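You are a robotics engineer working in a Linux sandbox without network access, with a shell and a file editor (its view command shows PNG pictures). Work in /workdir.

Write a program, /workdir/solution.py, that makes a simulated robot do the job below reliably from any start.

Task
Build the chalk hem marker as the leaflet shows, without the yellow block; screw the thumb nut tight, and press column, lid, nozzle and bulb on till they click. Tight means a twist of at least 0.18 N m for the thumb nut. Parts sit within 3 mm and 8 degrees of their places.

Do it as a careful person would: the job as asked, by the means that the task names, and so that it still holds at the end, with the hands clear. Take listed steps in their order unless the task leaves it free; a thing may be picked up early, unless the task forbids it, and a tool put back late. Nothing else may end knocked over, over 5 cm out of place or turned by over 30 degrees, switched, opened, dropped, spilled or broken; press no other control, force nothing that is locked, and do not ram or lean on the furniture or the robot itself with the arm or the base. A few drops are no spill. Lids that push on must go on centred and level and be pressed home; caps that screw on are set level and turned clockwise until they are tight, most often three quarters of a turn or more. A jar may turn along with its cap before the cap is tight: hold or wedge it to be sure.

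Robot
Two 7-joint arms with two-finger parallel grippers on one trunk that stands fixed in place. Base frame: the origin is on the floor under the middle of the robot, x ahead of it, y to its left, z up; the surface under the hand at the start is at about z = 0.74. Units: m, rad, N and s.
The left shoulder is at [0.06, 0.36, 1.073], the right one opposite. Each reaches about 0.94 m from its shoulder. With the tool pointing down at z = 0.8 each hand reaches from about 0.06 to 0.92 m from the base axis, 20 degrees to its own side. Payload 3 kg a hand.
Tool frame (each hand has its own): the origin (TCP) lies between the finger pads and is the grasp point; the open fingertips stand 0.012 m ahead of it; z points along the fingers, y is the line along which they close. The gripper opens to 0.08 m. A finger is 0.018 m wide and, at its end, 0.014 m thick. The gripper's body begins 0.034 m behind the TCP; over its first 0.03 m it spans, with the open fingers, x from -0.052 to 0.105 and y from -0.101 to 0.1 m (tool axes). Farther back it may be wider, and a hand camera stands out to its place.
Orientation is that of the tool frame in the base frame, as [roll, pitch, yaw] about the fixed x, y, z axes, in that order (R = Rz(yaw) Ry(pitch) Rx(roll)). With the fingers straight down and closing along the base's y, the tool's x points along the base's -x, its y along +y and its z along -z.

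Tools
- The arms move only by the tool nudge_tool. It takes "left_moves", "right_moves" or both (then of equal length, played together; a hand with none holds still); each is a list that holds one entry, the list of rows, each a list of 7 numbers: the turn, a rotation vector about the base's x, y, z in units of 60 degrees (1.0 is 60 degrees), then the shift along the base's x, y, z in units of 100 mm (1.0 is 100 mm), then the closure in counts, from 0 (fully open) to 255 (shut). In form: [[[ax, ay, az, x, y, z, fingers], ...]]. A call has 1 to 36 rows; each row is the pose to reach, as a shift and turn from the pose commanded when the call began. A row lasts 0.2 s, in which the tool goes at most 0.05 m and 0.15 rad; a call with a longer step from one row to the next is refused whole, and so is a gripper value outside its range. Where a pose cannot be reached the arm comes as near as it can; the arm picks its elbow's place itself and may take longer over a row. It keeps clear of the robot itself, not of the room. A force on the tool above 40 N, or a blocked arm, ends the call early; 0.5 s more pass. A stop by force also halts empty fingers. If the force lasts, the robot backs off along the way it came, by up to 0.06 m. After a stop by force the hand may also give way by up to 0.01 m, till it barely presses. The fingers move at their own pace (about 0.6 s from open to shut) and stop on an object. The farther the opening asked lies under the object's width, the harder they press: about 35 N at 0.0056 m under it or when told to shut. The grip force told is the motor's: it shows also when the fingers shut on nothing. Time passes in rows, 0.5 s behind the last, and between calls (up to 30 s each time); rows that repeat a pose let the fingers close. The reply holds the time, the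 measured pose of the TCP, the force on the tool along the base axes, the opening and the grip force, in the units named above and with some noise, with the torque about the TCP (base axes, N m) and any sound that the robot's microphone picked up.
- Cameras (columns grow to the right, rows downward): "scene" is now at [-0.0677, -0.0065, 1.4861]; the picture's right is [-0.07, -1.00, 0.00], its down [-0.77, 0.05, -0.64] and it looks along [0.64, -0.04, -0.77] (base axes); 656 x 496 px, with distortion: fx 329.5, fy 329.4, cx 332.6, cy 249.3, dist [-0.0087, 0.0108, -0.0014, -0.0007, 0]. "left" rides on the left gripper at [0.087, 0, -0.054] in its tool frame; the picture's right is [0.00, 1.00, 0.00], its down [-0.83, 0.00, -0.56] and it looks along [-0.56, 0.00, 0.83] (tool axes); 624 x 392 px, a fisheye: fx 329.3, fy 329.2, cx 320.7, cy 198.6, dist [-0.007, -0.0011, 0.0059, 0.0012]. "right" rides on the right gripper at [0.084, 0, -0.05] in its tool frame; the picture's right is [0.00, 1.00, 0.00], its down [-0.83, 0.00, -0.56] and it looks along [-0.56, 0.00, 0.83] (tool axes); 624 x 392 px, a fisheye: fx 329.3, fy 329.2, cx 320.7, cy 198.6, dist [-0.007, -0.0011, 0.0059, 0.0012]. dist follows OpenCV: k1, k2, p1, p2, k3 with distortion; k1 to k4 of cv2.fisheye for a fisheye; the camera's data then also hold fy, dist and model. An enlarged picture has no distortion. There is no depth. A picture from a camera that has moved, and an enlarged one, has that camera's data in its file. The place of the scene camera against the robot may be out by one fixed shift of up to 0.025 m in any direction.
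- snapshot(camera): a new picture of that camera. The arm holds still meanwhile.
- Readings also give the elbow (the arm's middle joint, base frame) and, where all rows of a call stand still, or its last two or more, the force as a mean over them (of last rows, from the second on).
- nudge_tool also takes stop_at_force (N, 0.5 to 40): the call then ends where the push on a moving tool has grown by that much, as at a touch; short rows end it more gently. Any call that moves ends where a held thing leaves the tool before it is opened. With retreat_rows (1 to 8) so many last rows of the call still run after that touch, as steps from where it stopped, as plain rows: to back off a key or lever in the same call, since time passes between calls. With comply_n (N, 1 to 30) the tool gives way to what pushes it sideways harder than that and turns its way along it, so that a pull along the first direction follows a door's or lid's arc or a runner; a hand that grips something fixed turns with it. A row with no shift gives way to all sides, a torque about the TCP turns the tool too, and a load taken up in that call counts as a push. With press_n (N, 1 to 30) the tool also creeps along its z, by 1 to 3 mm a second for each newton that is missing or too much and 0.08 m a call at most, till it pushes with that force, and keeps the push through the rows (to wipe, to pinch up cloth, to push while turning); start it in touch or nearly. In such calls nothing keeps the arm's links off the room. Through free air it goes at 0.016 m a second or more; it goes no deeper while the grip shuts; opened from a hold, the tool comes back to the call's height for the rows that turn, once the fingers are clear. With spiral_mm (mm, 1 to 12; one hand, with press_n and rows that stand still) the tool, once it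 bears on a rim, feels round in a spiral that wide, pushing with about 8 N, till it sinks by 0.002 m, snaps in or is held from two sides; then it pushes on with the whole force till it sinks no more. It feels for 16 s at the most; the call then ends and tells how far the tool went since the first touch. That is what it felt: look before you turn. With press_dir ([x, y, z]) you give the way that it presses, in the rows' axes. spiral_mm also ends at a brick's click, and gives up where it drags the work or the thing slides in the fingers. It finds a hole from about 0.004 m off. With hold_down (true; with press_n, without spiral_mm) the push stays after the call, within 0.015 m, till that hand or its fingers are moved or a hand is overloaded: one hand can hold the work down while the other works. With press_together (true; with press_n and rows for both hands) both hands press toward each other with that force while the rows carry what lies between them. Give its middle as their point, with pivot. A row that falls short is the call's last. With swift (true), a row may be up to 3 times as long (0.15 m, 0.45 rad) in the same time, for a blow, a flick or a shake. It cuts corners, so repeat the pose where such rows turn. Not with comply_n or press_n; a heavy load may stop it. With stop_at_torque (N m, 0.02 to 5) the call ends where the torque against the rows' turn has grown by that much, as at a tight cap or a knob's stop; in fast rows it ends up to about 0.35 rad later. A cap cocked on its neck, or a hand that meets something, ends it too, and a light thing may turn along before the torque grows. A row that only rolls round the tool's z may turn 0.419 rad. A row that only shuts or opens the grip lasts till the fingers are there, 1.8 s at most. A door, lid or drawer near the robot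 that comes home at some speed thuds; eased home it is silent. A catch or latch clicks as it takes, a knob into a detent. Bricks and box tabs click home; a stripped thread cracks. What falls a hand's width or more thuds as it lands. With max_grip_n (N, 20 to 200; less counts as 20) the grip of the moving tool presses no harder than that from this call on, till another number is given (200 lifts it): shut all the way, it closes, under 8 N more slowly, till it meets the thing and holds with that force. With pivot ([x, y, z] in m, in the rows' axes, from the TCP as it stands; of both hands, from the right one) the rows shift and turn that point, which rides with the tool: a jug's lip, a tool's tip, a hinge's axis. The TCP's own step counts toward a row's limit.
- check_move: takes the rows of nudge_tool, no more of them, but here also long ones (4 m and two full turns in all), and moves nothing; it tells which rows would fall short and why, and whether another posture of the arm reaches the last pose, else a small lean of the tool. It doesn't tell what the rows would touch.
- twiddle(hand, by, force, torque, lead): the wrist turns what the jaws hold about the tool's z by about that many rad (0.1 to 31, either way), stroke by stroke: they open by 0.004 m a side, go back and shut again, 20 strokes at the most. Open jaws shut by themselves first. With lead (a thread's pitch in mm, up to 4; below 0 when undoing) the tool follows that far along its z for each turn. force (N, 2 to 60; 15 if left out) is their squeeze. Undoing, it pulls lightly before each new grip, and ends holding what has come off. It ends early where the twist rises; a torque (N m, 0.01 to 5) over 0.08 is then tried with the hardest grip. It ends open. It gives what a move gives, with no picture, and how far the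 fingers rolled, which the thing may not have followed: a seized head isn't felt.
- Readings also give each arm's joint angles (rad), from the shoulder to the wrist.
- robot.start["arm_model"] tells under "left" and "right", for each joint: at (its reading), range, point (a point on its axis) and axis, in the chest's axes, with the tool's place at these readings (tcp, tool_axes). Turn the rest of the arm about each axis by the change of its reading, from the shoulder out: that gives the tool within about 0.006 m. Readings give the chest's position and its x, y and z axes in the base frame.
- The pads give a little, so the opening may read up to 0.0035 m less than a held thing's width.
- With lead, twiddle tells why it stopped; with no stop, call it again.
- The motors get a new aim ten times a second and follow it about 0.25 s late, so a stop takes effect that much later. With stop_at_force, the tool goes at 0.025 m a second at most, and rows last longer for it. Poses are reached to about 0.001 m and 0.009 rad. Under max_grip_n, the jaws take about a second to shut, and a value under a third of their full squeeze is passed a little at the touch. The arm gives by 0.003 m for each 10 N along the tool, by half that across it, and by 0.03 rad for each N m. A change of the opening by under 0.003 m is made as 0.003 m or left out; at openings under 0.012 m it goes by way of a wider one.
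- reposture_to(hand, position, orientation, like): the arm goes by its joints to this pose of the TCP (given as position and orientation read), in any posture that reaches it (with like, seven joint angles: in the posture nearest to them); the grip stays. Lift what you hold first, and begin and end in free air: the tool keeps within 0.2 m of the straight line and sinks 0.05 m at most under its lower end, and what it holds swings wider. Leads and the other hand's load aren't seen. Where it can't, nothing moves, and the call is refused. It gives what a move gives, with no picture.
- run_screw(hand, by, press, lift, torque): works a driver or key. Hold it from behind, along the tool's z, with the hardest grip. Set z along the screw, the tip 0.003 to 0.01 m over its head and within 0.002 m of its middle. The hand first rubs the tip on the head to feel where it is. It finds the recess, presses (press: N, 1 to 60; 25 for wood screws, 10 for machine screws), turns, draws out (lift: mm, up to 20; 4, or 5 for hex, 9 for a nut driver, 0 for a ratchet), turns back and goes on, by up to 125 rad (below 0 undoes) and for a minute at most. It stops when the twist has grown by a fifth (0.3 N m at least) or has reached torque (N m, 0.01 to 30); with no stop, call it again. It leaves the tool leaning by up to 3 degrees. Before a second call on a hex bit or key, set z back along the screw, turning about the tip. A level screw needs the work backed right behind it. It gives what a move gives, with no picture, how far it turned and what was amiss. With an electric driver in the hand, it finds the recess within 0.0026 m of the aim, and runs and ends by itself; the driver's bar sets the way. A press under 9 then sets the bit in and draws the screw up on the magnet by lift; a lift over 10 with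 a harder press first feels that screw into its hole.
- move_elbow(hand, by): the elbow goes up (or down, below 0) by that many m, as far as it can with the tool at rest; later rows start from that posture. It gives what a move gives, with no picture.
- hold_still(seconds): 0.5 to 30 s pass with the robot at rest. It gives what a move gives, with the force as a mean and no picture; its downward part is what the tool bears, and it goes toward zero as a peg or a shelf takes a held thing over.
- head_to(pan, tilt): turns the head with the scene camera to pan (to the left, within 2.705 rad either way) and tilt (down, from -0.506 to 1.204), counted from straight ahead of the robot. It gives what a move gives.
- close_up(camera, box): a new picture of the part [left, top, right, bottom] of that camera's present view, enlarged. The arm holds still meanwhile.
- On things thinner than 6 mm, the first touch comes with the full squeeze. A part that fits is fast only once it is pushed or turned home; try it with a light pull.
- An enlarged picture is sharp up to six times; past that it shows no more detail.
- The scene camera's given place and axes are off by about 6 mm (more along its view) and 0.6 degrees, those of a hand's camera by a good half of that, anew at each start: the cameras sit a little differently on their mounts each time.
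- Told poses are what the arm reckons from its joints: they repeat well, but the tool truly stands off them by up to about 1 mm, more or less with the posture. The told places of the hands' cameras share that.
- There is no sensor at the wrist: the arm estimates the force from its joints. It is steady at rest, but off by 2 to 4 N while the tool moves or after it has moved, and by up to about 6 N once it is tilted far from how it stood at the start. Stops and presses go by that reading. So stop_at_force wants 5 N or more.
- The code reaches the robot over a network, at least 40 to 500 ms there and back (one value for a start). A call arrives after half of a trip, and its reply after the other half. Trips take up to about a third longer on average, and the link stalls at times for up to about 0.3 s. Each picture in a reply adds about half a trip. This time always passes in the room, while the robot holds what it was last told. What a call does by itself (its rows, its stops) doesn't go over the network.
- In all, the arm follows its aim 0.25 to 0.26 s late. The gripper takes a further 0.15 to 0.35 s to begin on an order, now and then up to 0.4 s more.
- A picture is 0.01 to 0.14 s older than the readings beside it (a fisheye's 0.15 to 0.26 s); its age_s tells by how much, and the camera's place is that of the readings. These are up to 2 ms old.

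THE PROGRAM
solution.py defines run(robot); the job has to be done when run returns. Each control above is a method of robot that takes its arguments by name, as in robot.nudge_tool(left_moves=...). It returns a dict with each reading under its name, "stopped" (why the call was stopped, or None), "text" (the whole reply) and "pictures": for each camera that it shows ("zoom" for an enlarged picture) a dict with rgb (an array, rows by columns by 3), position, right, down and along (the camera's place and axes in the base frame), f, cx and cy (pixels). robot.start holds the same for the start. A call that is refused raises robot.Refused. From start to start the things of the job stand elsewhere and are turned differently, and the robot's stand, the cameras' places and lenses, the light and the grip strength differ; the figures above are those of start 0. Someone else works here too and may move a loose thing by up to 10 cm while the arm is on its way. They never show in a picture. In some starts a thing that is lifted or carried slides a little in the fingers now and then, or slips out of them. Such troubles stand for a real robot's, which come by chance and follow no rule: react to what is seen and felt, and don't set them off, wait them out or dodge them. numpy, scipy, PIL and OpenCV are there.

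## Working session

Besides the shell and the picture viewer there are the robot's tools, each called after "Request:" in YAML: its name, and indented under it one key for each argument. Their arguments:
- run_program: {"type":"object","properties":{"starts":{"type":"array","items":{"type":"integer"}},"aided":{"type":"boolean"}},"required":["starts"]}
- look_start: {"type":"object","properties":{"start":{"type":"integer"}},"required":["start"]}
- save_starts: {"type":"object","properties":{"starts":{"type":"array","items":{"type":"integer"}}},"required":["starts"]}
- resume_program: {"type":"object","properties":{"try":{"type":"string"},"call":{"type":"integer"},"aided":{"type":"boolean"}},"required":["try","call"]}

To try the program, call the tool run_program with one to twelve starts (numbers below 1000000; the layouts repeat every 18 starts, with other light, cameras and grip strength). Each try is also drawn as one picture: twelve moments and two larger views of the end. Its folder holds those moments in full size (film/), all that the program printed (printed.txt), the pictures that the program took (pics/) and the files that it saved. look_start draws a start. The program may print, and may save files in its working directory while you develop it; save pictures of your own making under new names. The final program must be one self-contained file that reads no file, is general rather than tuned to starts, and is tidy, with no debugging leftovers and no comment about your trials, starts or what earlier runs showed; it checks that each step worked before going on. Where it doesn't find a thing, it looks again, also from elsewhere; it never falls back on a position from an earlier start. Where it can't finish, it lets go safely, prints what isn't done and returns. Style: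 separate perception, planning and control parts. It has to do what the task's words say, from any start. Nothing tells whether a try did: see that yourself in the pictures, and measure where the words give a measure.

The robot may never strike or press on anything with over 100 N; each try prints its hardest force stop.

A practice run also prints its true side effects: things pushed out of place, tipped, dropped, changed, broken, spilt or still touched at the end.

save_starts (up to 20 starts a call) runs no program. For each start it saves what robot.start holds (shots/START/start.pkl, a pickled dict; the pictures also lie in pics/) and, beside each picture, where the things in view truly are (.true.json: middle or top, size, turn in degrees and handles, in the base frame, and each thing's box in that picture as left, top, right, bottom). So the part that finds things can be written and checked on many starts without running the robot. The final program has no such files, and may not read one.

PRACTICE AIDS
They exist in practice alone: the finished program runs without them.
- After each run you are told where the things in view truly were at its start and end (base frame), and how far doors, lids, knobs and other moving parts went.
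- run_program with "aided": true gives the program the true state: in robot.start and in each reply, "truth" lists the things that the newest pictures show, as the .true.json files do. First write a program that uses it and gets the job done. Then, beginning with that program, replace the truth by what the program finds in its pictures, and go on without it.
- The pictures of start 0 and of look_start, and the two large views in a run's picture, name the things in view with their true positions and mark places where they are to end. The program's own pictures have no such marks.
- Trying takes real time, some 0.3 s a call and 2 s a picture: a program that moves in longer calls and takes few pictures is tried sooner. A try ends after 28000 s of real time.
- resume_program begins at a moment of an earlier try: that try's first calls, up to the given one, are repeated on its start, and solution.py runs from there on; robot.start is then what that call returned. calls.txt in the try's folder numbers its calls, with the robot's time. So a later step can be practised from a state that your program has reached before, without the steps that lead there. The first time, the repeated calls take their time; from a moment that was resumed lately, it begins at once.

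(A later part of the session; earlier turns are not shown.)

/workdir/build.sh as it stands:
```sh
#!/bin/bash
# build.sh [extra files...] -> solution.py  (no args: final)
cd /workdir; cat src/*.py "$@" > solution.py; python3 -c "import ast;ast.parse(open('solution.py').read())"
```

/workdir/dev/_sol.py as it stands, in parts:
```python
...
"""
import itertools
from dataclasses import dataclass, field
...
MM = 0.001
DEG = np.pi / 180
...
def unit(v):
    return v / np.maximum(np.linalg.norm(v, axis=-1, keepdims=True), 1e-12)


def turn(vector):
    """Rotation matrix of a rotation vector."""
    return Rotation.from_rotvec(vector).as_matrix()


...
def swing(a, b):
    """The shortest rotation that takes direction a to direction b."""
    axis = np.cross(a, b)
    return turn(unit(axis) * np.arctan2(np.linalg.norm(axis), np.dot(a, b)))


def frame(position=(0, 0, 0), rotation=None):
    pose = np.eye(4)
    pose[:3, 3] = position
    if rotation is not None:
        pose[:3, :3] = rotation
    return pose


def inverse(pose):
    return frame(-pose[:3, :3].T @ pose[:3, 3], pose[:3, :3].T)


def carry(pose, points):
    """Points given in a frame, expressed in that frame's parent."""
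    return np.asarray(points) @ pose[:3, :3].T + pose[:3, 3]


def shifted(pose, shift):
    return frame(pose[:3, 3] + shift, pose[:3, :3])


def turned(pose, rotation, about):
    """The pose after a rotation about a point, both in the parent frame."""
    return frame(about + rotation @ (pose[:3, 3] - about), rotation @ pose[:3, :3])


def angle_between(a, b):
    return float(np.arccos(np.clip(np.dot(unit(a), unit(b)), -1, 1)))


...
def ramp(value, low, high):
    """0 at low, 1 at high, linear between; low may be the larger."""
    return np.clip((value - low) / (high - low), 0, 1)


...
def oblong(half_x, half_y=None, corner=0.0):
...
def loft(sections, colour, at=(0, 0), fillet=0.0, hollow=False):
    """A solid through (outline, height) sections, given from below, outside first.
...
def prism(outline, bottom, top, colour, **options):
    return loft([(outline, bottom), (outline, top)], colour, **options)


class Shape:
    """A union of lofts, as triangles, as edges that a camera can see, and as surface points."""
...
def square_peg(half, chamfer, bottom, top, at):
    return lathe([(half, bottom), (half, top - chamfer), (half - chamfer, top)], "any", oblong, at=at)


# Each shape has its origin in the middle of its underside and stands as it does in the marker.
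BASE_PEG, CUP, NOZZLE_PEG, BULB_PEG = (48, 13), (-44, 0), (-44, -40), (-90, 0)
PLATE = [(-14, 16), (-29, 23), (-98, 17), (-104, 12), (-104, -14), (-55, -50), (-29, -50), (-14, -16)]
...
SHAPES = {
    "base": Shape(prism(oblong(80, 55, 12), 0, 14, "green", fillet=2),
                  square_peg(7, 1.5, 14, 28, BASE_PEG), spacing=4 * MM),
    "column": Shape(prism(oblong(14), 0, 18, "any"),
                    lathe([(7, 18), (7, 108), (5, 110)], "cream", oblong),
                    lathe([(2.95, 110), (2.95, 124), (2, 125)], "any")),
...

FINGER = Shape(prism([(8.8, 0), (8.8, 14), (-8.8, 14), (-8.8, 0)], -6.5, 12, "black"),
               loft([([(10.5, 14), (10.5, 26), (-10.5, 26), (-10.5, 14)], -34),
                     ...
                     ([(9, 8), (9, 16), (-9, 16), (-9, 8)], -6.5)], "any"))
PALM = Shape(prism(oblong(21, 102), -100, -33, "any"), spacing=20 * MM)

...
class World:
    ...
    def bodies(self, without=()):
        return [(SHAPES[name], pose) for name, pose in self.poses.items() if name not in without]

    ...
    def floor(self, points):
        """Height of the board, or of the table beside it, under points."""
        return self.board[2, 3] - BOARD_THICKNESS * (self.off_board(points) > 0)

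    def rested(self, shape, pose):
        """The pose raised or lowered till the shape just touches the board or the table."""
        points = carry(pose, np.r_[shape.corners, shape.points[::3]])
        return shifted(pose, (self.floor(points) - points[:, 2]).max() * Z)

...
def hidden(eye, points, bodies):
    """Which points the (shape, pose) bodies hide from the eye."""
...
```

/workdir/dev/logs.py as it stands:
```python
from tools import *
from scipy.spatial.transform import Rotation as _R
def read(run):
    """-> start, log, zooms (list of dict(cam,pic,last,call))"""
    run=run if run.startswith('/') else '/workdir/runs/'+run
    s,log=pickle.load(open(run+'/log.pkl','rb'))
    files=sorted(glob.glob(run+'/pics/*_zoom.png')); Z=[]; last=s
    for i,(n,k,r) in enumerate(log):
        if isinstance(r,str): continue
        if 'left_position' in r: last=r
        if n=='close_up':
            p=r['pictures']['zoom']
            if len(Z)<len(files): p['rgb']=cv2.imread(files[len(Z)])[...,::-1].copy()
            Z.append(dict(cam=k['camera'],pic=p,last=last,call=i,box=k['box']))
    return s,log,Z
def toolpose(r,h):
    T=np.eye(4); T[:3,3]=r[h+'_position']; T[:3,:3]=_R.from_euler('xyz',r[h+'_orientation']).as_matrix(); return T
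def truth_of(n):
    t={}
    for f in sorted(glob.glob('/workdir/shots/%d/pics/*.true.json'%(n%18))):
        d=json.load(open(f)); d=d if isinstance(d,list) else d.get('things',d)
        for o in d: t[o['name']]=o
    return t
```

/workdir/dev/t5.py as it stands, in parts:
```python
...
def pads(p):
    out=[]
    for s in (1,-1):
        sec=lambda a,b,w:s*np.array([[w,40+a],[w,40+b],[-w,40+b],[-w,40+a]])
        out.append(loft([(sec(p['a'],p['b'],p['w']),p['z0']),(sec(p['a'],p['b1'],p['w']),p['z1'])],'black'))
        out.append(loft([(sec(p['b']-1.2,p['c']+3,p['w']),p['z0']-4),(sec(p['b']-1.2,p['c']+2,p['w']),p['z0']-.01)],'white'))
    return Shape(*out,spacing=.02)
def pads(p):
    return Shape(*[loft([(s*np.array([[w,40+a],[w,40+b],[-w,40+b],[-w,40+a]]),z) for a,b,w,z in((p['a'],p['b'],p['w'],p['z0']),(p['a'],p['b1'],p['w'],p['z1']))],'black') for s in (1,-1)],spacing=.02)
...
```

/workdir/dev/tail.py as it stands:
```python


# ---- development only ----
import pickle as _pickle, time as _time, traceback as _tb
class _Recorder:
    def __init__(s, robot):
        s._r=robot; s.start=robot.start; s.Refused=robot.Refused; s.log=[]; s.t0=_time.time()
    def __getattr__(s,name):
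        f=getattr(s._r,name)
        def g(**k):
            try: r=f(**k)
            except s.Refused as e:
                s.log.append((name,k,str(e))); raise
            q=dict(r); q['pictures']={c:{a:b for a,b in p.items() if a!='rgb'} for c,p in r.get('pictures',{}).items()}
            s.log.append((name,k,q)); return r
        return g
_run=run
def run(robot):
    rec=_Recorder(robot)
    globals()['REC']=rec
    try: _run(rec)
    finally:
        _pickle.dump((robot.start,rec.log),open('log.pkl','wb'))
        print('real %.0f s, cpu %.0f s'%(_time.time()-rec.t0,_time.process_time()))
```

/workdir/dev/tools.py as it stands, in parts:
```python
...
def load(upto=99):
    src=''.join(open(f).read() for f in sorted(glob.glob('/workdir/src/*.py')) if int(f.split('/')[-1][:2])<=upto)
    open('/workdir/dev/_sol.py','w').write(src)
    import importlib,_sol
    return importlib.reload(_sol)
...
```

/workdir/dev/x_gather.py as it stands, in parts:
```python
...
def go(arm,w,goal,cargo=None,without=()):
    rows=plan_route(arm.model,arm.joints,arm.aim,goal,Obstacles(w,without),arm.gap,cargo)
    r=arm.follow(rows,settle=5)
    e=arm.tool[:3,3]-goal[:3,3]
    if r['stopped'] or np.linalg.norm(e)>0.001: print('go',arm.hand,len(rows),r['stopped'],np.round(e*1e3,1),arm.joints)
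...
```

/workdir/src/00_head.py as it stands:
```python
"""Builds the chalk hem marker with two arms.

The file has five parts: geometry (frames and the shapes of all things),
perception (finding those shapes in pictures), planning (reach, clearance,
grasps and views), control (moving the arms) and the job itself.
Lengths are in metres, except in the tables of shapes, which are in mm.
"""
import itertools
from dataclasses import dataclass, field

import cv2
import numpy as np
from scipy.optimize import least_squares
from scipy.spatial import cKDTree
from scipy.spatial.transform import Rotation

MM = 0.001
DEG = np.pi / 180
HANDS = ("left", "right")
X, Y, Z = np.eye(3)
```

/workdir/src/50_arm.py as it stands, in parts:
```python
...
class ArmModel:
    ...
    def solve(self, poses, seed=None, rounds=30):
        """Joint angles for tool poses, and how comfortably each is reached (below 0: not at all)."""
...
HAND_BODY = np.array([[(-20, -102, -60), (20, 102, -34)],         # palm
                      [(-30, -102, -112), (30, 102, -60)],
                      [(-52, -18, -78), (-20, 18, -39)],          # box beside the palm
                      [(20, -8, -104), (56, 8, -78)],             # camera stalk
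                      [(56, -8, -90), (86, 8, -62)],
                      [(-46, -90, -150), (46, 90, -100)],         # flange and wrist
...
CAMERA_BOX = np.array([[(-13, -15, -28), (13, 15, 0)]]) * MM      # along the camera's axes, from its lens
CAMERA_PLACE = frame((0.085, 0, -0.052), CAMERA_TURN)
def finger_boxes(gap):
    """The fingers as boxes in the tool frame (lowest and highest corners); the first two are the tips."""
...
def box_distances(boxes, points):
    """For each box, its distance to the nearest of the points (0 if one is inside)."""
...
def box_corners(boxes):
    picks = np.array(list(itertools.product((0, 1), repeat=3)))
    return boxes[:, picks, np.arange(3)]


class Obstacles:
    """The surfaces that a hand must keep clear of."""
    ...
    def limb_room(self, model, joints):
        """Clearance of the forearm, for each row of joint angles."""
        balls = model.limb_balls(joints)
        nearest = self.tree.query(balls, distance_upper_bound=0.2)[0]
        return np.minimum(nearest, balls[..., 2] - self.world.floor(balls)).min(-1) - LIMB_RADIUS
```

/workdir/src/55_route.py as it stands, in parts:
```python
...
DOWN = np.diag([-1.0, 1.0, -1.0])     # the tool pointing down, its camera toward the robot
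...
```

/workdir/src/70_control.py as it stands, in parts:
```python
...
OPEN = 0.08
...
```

View /workdir/dev/a.png

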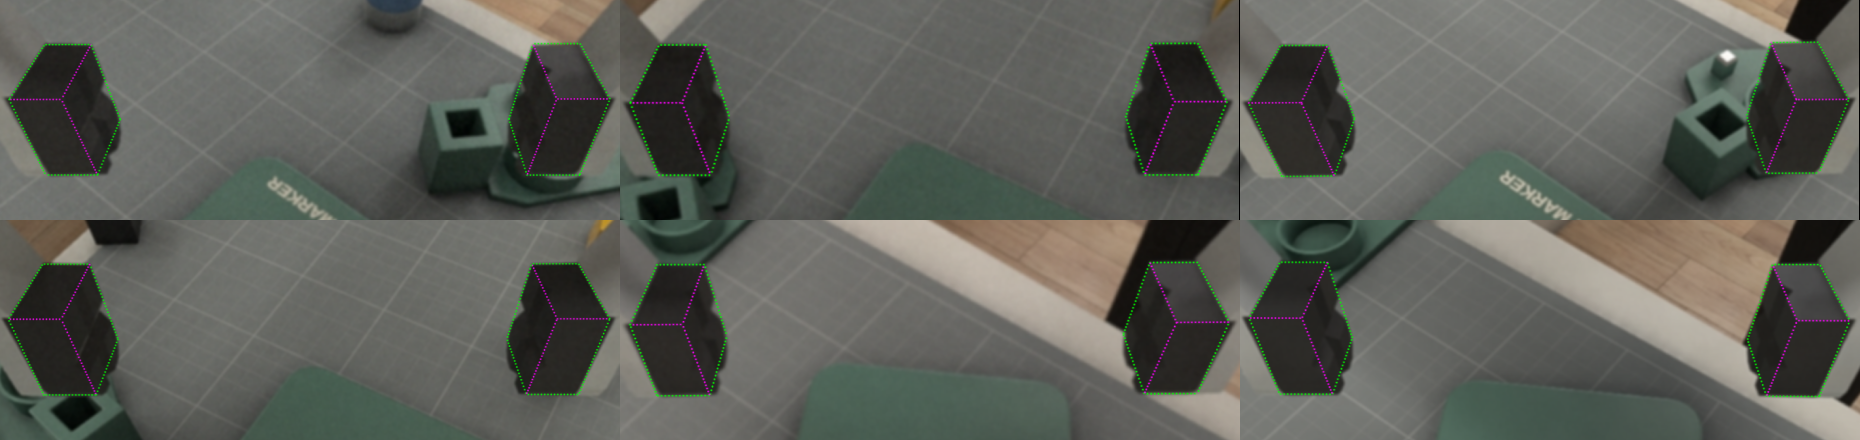

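```bash
cd /workdir && python3 - <<'EOF'
import re
p='src/25_parts.py'; s=open(p).read()
s=s.replace('(48, 13), (-44, 0)','(48, 12), (-44, 0)')
s=s.replace('''Shape(prism(oblong(80, 55, 12), 0, 14, "green", fillet=2),
                  square_peg(7, 1.5, 14, 28, BASE_PEG), spacing=4 * MM),''','''Shape(prism(oblong(80, 55, 14), 2.5, 13.4, "green", fillet=1),
                  prism(oblong(65, 40), 0, 2.5, "any"),
                  square_peg(7, 1.6, 13.4, 28, BASE_PEG), spacing=4 * MM),''')
s=s.replace('''PALM = Shape''','''OPEN_PADS = Shape(*[loft([(side * (oblong(8.8, thick / 2) + (0, 40.2 + thick / 2)), z)
                          for thick, z in ((8.55, -6.1), (9.8, 8.9))], "black") for side in (1, -1)])
PALM = Shape''')
s=s.replace("prism([(8.8, 0), (8.8, 14), (-8.8, 14), (-8.8, 0)], -6.5, 12, \"black\")","prism([(9, 0), (9, 14), (-9, 14), (-9, 0)], -6.5, 10, \"black\")")
open(p,'w').write(s)
EOF
cat > src/28_steps.py <<'EOF'
ROUND = 24      # the symmetry that stands for a round thing


@dataclass
class Pinch:
    """Where the pads may take a part: across its x or y, on a stretch of its height (all in mm)."""
    across: str
    width: float
    low: float
    high: float


@dataclass
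class Step:
    """One step of the leaflet (lengths in mm)."""
    name: str
    on: str                 # the part that takes it
    place: tuple            # its origin in that part's frame
    entry: float            # how far over its place it first meets what guides it
    symmetry: int           # how many turns about its axis leave it alike
    pinches: list
    drop: float = 0         # how far it may slide down its guide once it is let go
    fixing: str = "rests"   # or "clicks", or "screws"
    righting: float = 20    # let go with this lean (degrees), it settles on its foot


def all_round(width, low, high):
    return [Pinch("x", width, low, high), Pinch("y", width, low, high)]


STEPS = [
    Step("column", "base", (*BASE_PEG, 13.4), 15, 4, [Pinch("y", 14, 70, 107)], fixing="clicks", righting=0),
    Step("blue block", "column", (0, 0, 18), 107, 4, [Pinch("y", 26, 0, 28)], drop=48),
    Step("red block", "column", (0, 0, 46), 79, 4, [Pinch("y", 26, 0, 14)], drop=34),
    Step("carriage", "column", (0, 0, 60), 65, 1, all_round(28, 12, 30), drop=4, righting=10),
    Step("sleeve", "column", (0, 0, 90), 35, 4, [Pinch("y", 24, 0, 22)]),
    Step("nut", "column", (0, 0, 112), 13, ROUND, [Pinch("y", 29.5, 0, 11)], fixing="screws", righting=30),
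    Step("jar", "carriage", (*CUP, 5), 10, ROUND, [Pinch("y", 32, 12, 33)], righting=10),
    Step("sieve", "jar", (0, 0, 25), 17, ROUND, [Pinch("y", 19.6, 0, 13)], drop=13, righting=30),
    Step("lid", "jar", (0, 0, 34), 8, ROUND, [Pinch("y", 34.4, 0, 14)], fixing="clicks", righting=30),
    Step("nozzle", "carriage", (*NOZZLE_PEG, 5), 10, 1, all_round(18, 20, 49), fixing="clicks", righting=5),
    Step("pipe", "carriage", (-44, -20, 46), 8, 2, [Pinch("x", 12, 9, 19), Pinch("y", 54, 9, 19)], righting=0),
    Step("bulb", "carriage", (*BULB_PEG, 5), 10, ROUND, [Pinch("y", 38, 30, 41)], fixing="clicks", righting=0),
]
STEP_OF = {step.name: step for step in STEPS}


def spins(symmetry):
    """The poses about z that leave a part of this symmetry alike."""
    return np.array([frame(rotation=turn(2 * np.pi * k / symmetry * Z)) for k in range(symmetry)])


def nearest_spin(pose, symmetry, like):
    """The same part, with its frame spun to agree best with another frame."""
    local = pose[:3, :3].T @ like[:3, :3]
    angle = np.arctan2(local[1, 0] - local[0, 1], local[0, 0] + local[1, 1])
    if symmetry != ROUND:
        angle = np.round(angle * symmetry / (2 * np.pi)) * 2 * np.pi / symmetry
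    return pose @ frame(rotation=turn(angle * Z))


def seat_of(step, world):
    """Where a step's part belongs, going by the parts that take it."""
    seat = world.poses[step.on] @ frame(np.array(step.place) * MM)
    if step.name == "pipe":
        ends = [carry(world.poses[name], (0, 0, SHAPES[name].corners[:, 2].max())) for name in ("lid", "nozzle")]
        middle = np.mean(ends, 0)
        rotation = swing(seat[:3, 1], unit(ends[0] - ends[1])) @ seat[:3, :3]
        return frame(middle - step.entry * MM * rotation[:, 2], rotation)
    return seat


EOF
cat > src/60_grasp.py <<'EOF'
# =============================================================================
# Planning: grips and transfers
# =============================================================================

PAD_MIDDLE, PAD_HALF = 3 * MM, 8.8 * MM     # the pad's middle lies this far ahead of the TCP
BACK_OFF = 0.055                            # a part is looked at from this far behind its grasp
HOVER = 0.016                               # and held this far over its guide while that is looked at
RELEASE = 7 * MM                            # the fingers open by this much to let go
CROSSING = 0.24                             # how far a hand goes over to the other hand's side


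@dataclass
class Grip:
    tool: np.ndarray        # the tool's pose in the part's frame
    width: float
    cost: float


@dataclass
class Transfer:
    """One pick and one put: the tool's pose at the part, and the part's pose where it is let go."""
    hand: str
    grip: Grip
    pick: np.ndarray
    opening: float
    goal: np.ndarray
    final: bool


@functools.lru_cache(None)
def grips_of(name):
    """The ways to hold a part: pinches, leans about the closing axis, and places of the pads."""
    step, shape, grips = STEP_OF[name], SHAPES[name], []
    sides = (0, 180) if step.symmetry == 1 else (0,)
    leans = (0,) if step.fixing == "screws" else ()
    leans = (0, 12, 22, 33, 45, 56, 68, 80, 90, 112, 135, 158, 180)
    leans = sorted({sign * lean for lean in leans for sign in (1, -1)} - {-180})
    for pinch, side, lean in itertools.product(step.pinches, sides, leans):
        rotation = turn((side + 90 * (pinch.across == "x")) * DEG * Z) @ turn(lean * DEG * Y) @ DOWN
        line = np.arange(pinch.low + 0.25, pinch.high, 0.5)[:, None] * MM * Z
        heights = np.arange(pinch.high + 4, max(pinch.low - 4, pinch.high - 26), -2)
        for height, back in itertools.product(heights, (0, 3, 6) if lean else (0,)):
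            tool = frame(height * MM * Z - (PAD_MIDDLE + back * MM) * rotation[:, 2], rotation)
            on_pad = np.abs(carry(inverse(tool), line) - PAD_MIDDLE * Z).max(1) < PAD_HALF - 0.5 * MM
            contact = 0.5 * on_pad.sum()
            points = carry(inverse(tool), shape.points)
            if (contact < 4.5 or box_distances(finger_boxes((pinch.width + 3) * MM), points).min() == 0
                    or box_distances(HAND_BODY, points).min() < 4 * MM):
                continue
            cost = 1.2 * ramp(contact, 12, 4) ** 2 + 0.006 * abs(lean) + 0.04 * back + 0.01 * (pinch.high - height)
            grips.append(Grip(tool, pinch.width * MM, cost))
    return grips


def posture_costs(model, tools, world, widths):
    """A first, cheap rating of many tool poses for one arm; infinite where they are out of the question."""
    slant = np.arccos(np.clip(-tools[:, 2, 2], -1, 1))
    side = np.sign(model.shoulder[1])
    costs = np.where((slant < 62 * DEG) & (side * tools[:, 1, 3] > -CROSSING), 0.8 * slant ** 2, np.inf)
    index = np.flatnonzero(np.isfinite(costs))
    if not len(index):
        return costs
    tips = np.repeat(box_corners(finger_boxes(0)[:2]).reshape(1, -1, 3), len(index), 0)
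    tips[:, :, 1] += np.repeat([1, -1], 8) * widths[index, None] / 2
    body = np.r_[box_corners(HAND_BODY).reshape(-1, 3), carry(CAMERA_PLACE, box_corners(CAMERA_BOX)[0])]
    for corners, margin in ((tips, 1.2 * MM), (body[None], 5 * MM)):
        corners = corners @ tools[index, :3, :3].transpose(0, 2, 1) + tools[index, None, :3, 3]
        costs[index[(corners[..., 2] - world.floor(corners)).min(1) < margin]] = np.inf
    index = np.flatnonzero(np.isfinite(costs))
    keys = np.c_[tools[index, :3, 3] / 0.02, tools[index, :3, 2] * 30, tools[index, :3, 0] * 30].round()
    _, first, group = np.unique(keys, axis=0, return_index=True, return_inverse=True)
    if len(first):
        comfort = model.solve(tools[index[first]])[1][group.ravel()]
        costs[index] += np.where(comfort < 0, np.inf, 1.0 * ramp(comfort, 0.35, 0) ** 2)
    return costs + 1.0 * ramp(side * tools[:, 1, 3], -0.05, -CROSSING) - 0.08 * tools[:, 0, 0].clip(-1, 0) * -1


class End:
    """One end of a transfer: for each arm and grip, the best of the alike poses of the part there."""

    def __init__(self, models, world, name, parts, check):
        """parts[g] holds the part's poses to choose from for grip g; check rates a tool pose in full."""
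        self.models, self.check, self.grips = models, check, grips_of(name)
        self.parts = parts
        self.tools = parts @ np.array([grip.tool for grip in self.grips])[:, None]
        widths = np.repeat([grip.width for grip in self.grips], parts.shape[1])
        self.bounds = {hand: posture_costs(model, self.tools.reshape(-1, 4, 4), world, widths).reshape(parts.shape[:2])
                       for hand, model in models.items()}

    def best(self, hand, g, limit):
        """(cost, tool, part, opening) of the best choice that costs less than the limit, or None."""
        found = None
        for k in np.argsort(self.bounds[hand][g]):
            bound = self.bounds[hand][g, k]
            if not bound < limit:
                break
            cost, opening = self.check(self.models[hand], self.tools[g, k], self.grips[g])
            if bound + cost < limit:
                limit, found = bound + cost, (bound + cost, self.tools[g, k], self.parts[g, k], opening)
        return found


def way_cost(model, obstacles, tools, opening, finger_margin=1.2 * MM):
    """The cost of how near the hand comes to things at these poses; infinite if too near or out of reach."""
    fingers = body = 0.04
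    for tool in tools:
        fingers, body = np.minimum((fingers, body), obstacles.room(tool, opening)[:2])
        if fingers < finger_margin or body < 1.5 * MM:
            return np.inf
    joints, comfort = model.solve([tools[0], tools[-1]])
    if comfort.min() < 0 or obstacles.limb_room(model, joints).min() < 0:
        return np.inf
    return 0.5 * ramp(fingers, 4 * MM, 1 * MM) + 0.7 * ramp(body, 20 * MM, 2 * MM) ** 2


def backed(tool, distance):
    return shifted(tool, -distance * tool[:3, 2])


def pick_end(models, world, name, pose):
    obstacles = Obstacles(world, [name])

    def check(model, tool, grip):
        for penalty, spare in ((0, 16 * MM), (0.25, 10 * MM), (0.8, 6 * MM)):
            cost = way_cost(model, obstacles, [backed(tool, d) for d in (0, 0.015, 0.035, BACK_OFF)], grip.width + spare)
            if np.isfinite(cost):
                return cost + penalty, grip.width + spare
        return np.inf, None

    parts = pose @ spins(STEP_OF[name].symmetry)
    return End(models, world, name, np.repeat(parts[None], len(grips_of(name)), 0), check)


def seat_end(models, world, name):
    step, obstacles = STEP_OF[name], Obstacles(world, [name])
    seat = seat_of(step, world)
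    up, mouth = seat[:3, 2], carry(seat, step.entry * MM * Z)
    screens = world.bodies([name, step.on])

    def check(model, tool, grip):
        if step.fixing == "screws" and angle_between(tool[:3, 2], -up) > 2 * DEG:
            return np.inf, None
        lifts = np.linspace(0, (step.entry - step.drop) * MM + HOVER, 4)
        spare = 20 * MM if step.fixing == "screws" else RELEASE
        cost = way_cost(model, obstacles, [shifted(tool, lift * up) for lift in lifts], grip.width + spare, 0.8 * MM)
        if np.isfinite(cost):
            eye = carry(shifted(tool, lifts[-1] * up), CAMERA_PLACE[:3, 3])
            cost += 1.0 * hidden(eye, mouth[None], screens)[0]
        return cost, grip.width + spare

    parts = shifted(seat, step.drop * MM * up) @ spins(step.symmetry)
    return End(models, world, name, np.repeat(parts[None], len(grips_of(name)), 0), check)


def table_end(models, world, name, spot, attitude, leeway):
    """Setting a part down at a spot with its axis at attitude from the vertical, or up to leeway off that."""
    shape, obstacles = SHAPES[name], Obstacles(world, [name])
    yaws = turn(np.arange(0, 360, 30)[:, None] * DEG * Z)
    parts, extra, known = [], [], {}
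    for grip in grips_of(name):
        axis = grip.tool[:3, 1].round(3)
        if tuple(axis) not in known:
            leans = [attitude + off for off in sorted({0, leeway, -leeway}, key=abs)]
            leans += [-lean for lean in leans] if attitude else []
            poses = [frame(rotation=turn(lean * axis)) for lean in leans]
            poses = [world.rested(shape, shifted(pose, spot - carry(pose, shape.middle))) for pose in poses]
            known[tuple(axis)] = ([turned(pose, yaw, spot) for pose in poses for yaw in yaws],
                                  np.repeat([0.8 * (abs(abs(lean) - attitude) > 1e-6) for lean in leans], len(yaws)))
        parts.append(known[tuple(axis)][0])
        extra.append(known[tuple(axis)][1])

    def check(model, tool, grip):
        opening = min(grip.width + 2 * RELEASE, OPEN)
        return way_cost(model, obstacles, [tool, backed(tool, 0.025), backed(tool, BACK_OFF)], opening), opening

    end = End(models, world, name, np.array(parts), check)
    end.bounds = {hand: bounds + np.array(extra) for hand, bounds in end.bounds.items()}
    return end


def join(pick, put, final, favoured=None, limit=8.0):
    """The cheapest transfer between two ends, and its cost."""
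    options = [(grip.cost + 0.15 * (hand != favoured) + pick.bounds[hand][g].min() + put.bounds[hand][g].min(), hand, g)
               for hand in pick.bounds for g, grip in enumerate(pick.grips)]
    best = None
    for bound, hand, g in sorted(options):
        if not bound < limit - 0.1:
            break
        own = pick.grips[g].cost + 0.15 * (hand != favoured)
        there = put.best(hand, g, limit - own - pick.bounds[hand][g].min())
        here = there and pick.best(hand, g, limit - own - there[0])
        if here:
            limit = own + here[0] + there[0]
            best = Transfer(hand, pick.grips[g], here[1], here[3], there[2], final)
    return best, limit


def free_spots(world, name, count=4):
    """Places on the board with room for a hand all round, the best first."""
    grid = np.array([(x, y, 0) for x in np.arange(-0.12, 0.121, 0.02) for y in np.arange(-0.34, 0.341, 0.02)])
    spots = carry(world.board, grid)
    points = np.concatenate([carry(pose, shape.points[::5]) for shape, pose in world.bodies([name])])
    height = points[:, 2] - world.board[2, 3]
    room = np.minimum(cKDTree(points[:, :2]).query(spots[:, :2])[0] - SHAPES[name].radius,
                      cKDTree(points[height > 0.045, :2]).query(spots[:, :2])[0] - 0.08 if height.max() > 0.045 else 1)
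    worth = np.minimum(room, 0.07) - 0.1 * np.abs(spots[:, 0] - 0.5) - 0.1 * np.maximum(np.abs(spots[:, 1]) - 0.17, 0)
    worth -= 0.03 * np.linalg.norm(spots - world.middle(name), axis=1)
    chosen = []
    for k in np.argsort(-worth):
        if room[k] > 0.012 and all(np.linalg.norm(spots[k] - other) > 0.09 for other in chosen):
            chosen.append(spots[k])
    return chosen[:count]


def plan_transfer(models, world, name, favoured=None):
    """The next transfer that brings a part to its seat, or nearer to that by way of the board."""
    step, pose = STEP_OF[name], world.poses[name]
    pick, seat = pick_end(models, world, name, pose), seat_end(models, world, name)
    best, least = join(pick, seat, True, favoured)
    if least < 4.0:
        return best
    spots = free_spots(world, name)
    for spot in spots if name != "bulb" else []:
        transfer, cost = join(pick, table_end(models, world, name, spot, 0, step.righting * DEG), False, favoured)
        if transfer:
            upright = world.rested(SHAPES[name], frame(transfer.goal[:3, 3], level(transfer.goal[:3, :3])))
            cost += join(pick_end(models, world, name, upright), seat, True, transfer.hand)[1]
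            if cost < least or not best:
                best, least = transfer, cost
    if best:
        return best
    attitude = 78 * DEG if name == "bulb" else 90 * DEG
    for spot in spots:
        transfer, cost = join(pick, table_end(models, world, name, spot, attitude, 15 * DEG), False, favoured)
        if transfer:
            cost += join(pick_end(models, world, name, transfer.goal), seat, True, transfer.hand)[1]
            if cost < least or not best:
                best, least = transfer, cost
    return best


def level(rotation):
    """The nearest rotation whose z is upright."""
    return swing(rotation[:, 2], Z) @ rotation


EOF
sed -i 's/^import itertools/import functools\nimport itertools/' src/00_head.py
cat > dev/fake.py <<'EOF'
# truth-based worlds for offline planning tests
from logs import *
S=load(79)
from _sol import *
exec(open('/workdir/dev/x_truth.py').read())
def start_of(n): return pickle.load(open('/workdir/shots/%d/start.pkl'%n,'rb'))
EOF
python3 - <<'EOF'
import sys; sys.path.insert(0,'/workdir/dev')
from logs import *
for n in range(18):
    t=truth_of(n)
    print(n,' | '.join('%s y%d t%d z%.0f/%.0f/%.0f'%(k.split()[-1] if 'block' not in k else k.split()[0],o['yaw'],o['tilt'],o['foot_top_z'][0]*1e3-740,o['centre'][2]*1e3-740,o['foot_top_z'][1]*1e3-740) for k,o in t.items() if o['tilt']>2))
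EOF
```

```text
0 red y-15 t29 z0/14/28 | nozzle y112 t90 z5/20/35 | bulb y142 t78 z-3/26/55
1 blue y67 t23 z0/18/36 | nozzle y-173 t90 z5/20/35 | bulb y-110 t78 z1/26/51
2 blue y32 t24 z0/20/40 | nozzle y106 t90 z5/20/35 | bulb y-154 t78 z1/26/50
3 nut y-46 t31 z-3/12/28 | nozzle y90 t90 z5/20/35 | bulb y-76 t78 z1/26/51
4 nut y40 t32 z-3/13/28 | nozzle y-158 t90 z5/20/35 | bulb y-91 t78 z1/26/51
5 pipe y165 t13 z-1/15/31 | nozzle y-74 t90 z5/20/35 | bulb y102 t78 z1/26/50
6 jar y-116 t20 z-2/25/52 | nozzle y-78 t90 z5/18/31 | bulb y180 t78 z-14/17/47
7 pipe y98 t14 z-2/15/31 | nozzle y73 t90 z5/20/35 | bulb y-38 t78 z-3/26/55
8 jar y-174 t20 z-1/25/50 | nozzle y-21 t90 z5/20/35 | bulb y69 t89 z-9/19/46
9 red y158 t21 z0/13/25 | nozzle y-2 t90 z5/20/35 | bulb y-5 t78 z-3/26/55
10 nozzle y168 t90 z5/20/35 | bulb y116 t73 z-16/17/49
11 pipe y151 t14 z-2/15/31 | nozzle y-84 t90 z5/20/35 | bulb y-118 t75 z-12/17/46
12 nozzle y-176 t90 z5/20/35 | bulb y129 t78 z-1/26/52
13 nozzle y133 t90 z5/20/35 | bulb y-105 t78 z1/26/50
14 sieve y2 t90 z-4/10/23 | nozzle y0 t76 z-4/18/40 | bulb y176 t78 z1/26/51
15 red y-176 t25 z0/12/24 | sleeve y138 t23 z0/17/33 | nozzle y93 t90 z5/20/35 | bulb y-152 t78 z-4/26/55
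16 nozzle y72 t90 z5/20/35 | bulb y70 t78 z-3/26/55
17 jar y91 t90 z-3/16/34 | nozzle y13 t90 z5/20/35 | bulb y-163 t78 z0/26/51
```

```bash
cd /workdir && ./build.sh dev/x_gather.py dev/tail.py && python3 - <<'EOF'
import pickle,numpy as np
for n in range(18):
    s=pickle.load(open('shots/%d/start.pkl'%n,'rb')); print(n,s['left_position'],s['right_position'],s['head pan, tilt'],np.round(s['pictures']['scene']['position'],2))
EOF
```

```text
0 [0.6113, 0.2078, 1.0845] [0.4749, -0.2066, 1.0364] [-0.066, 0.876] [-0.07 -0.01  1.49]
1 [0.5616, 0.2437, 1.0731] [0.5567, -0.2305, 1.0063] [0.141, 0.824] [-0.06  0.01  1.49]
2 [0.5502, 0.1724, 1.0969] [0.4751, -0.3081, 1.0216] [-0.044, 0.834] [-0.06 -0.    1.49]
3 [0.5428, 0.2366, 0.99] [0.54, -0.1965, 1.0362] [-0.089, 0.944] [-0.07 -0.01  1.48]
4 [0.4783, 0.2064, 0.9949] [0.6016, -0.3289, 1.0573] [-0.115, 0.876] [-0.07 -0.01  1.49]
5 [0.4996, 0.2998, 1.0854] [0.5021, -0.1701, 1.0324] [0.033, 0.771] [-0.06  0.    1.5 ]
6 [0.5854, 0.1513, 1.0909] [0.5682, -0.2605, 1.0478] [-0.04, 0.81] [-0.06 -0.    1.49]
7 [0.5593, 0.2702, 1.0092] [0.5532, -0.2312, 1.0535] [-0.101, 0.826] [-0.06 -0.01  1.49]
8 [0.4353, 0.2964, 1.0925] [0.5602, -0.1907, 1.0798] [0.073, 0.826] [-0.06  0.01  1.49]
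9 [0.5711, 0.1996, 1.0624] [0.5096, -0.2705, 1.0385] [-0.061, 0.873] [-0.07 -0.01  1.49]
10 [0.5031, 0.3, 1.0402] [0.4941, -0.1911, 1.0421] [0.077, 0.801] [-0.06  0.01  1.49]
11 [0.5796, 0.2749, 1.0752] [0.5234, -0.1943, 0.9902] [-0.075, 0.869] [-0.07 -0.01  1.49]
12 [0.5668, 0.227, 1.0443] [0.5489, -0.1885, 0.991] [-0.164, 0.937] [-0.07 -0.02  1.48]
13 [0.513, 0.2559, 0.9978] [0.6501, -0.2449, 1.0313] [0.094, 0.78] [-0.06  0.01  1.5 ]
14 [0.6236, 0.1229, 0.9909] [0.5416, -0.3184, 1.0097] [-0.058, 0.916] [-0.07 -0.01  1.48]
15 [0.6457, 0.1472, 1.0876] [0.5423, -0.4007, 0.9992] [-0.089, 0.93] [-0.07 -0.01  1.48]
16 [0.4904, 0.1984, 1.0128] [0.4643, -0.2778, 0.9954] [-0.105, 0.815] [-0.06 -0.01  1.49]
17 [0.5044, 0.1236, 1.0032] [0.4547, -0.2564, 1.0708] [-0.059, 0.86] [-0.07 -0.01  1.49]
```

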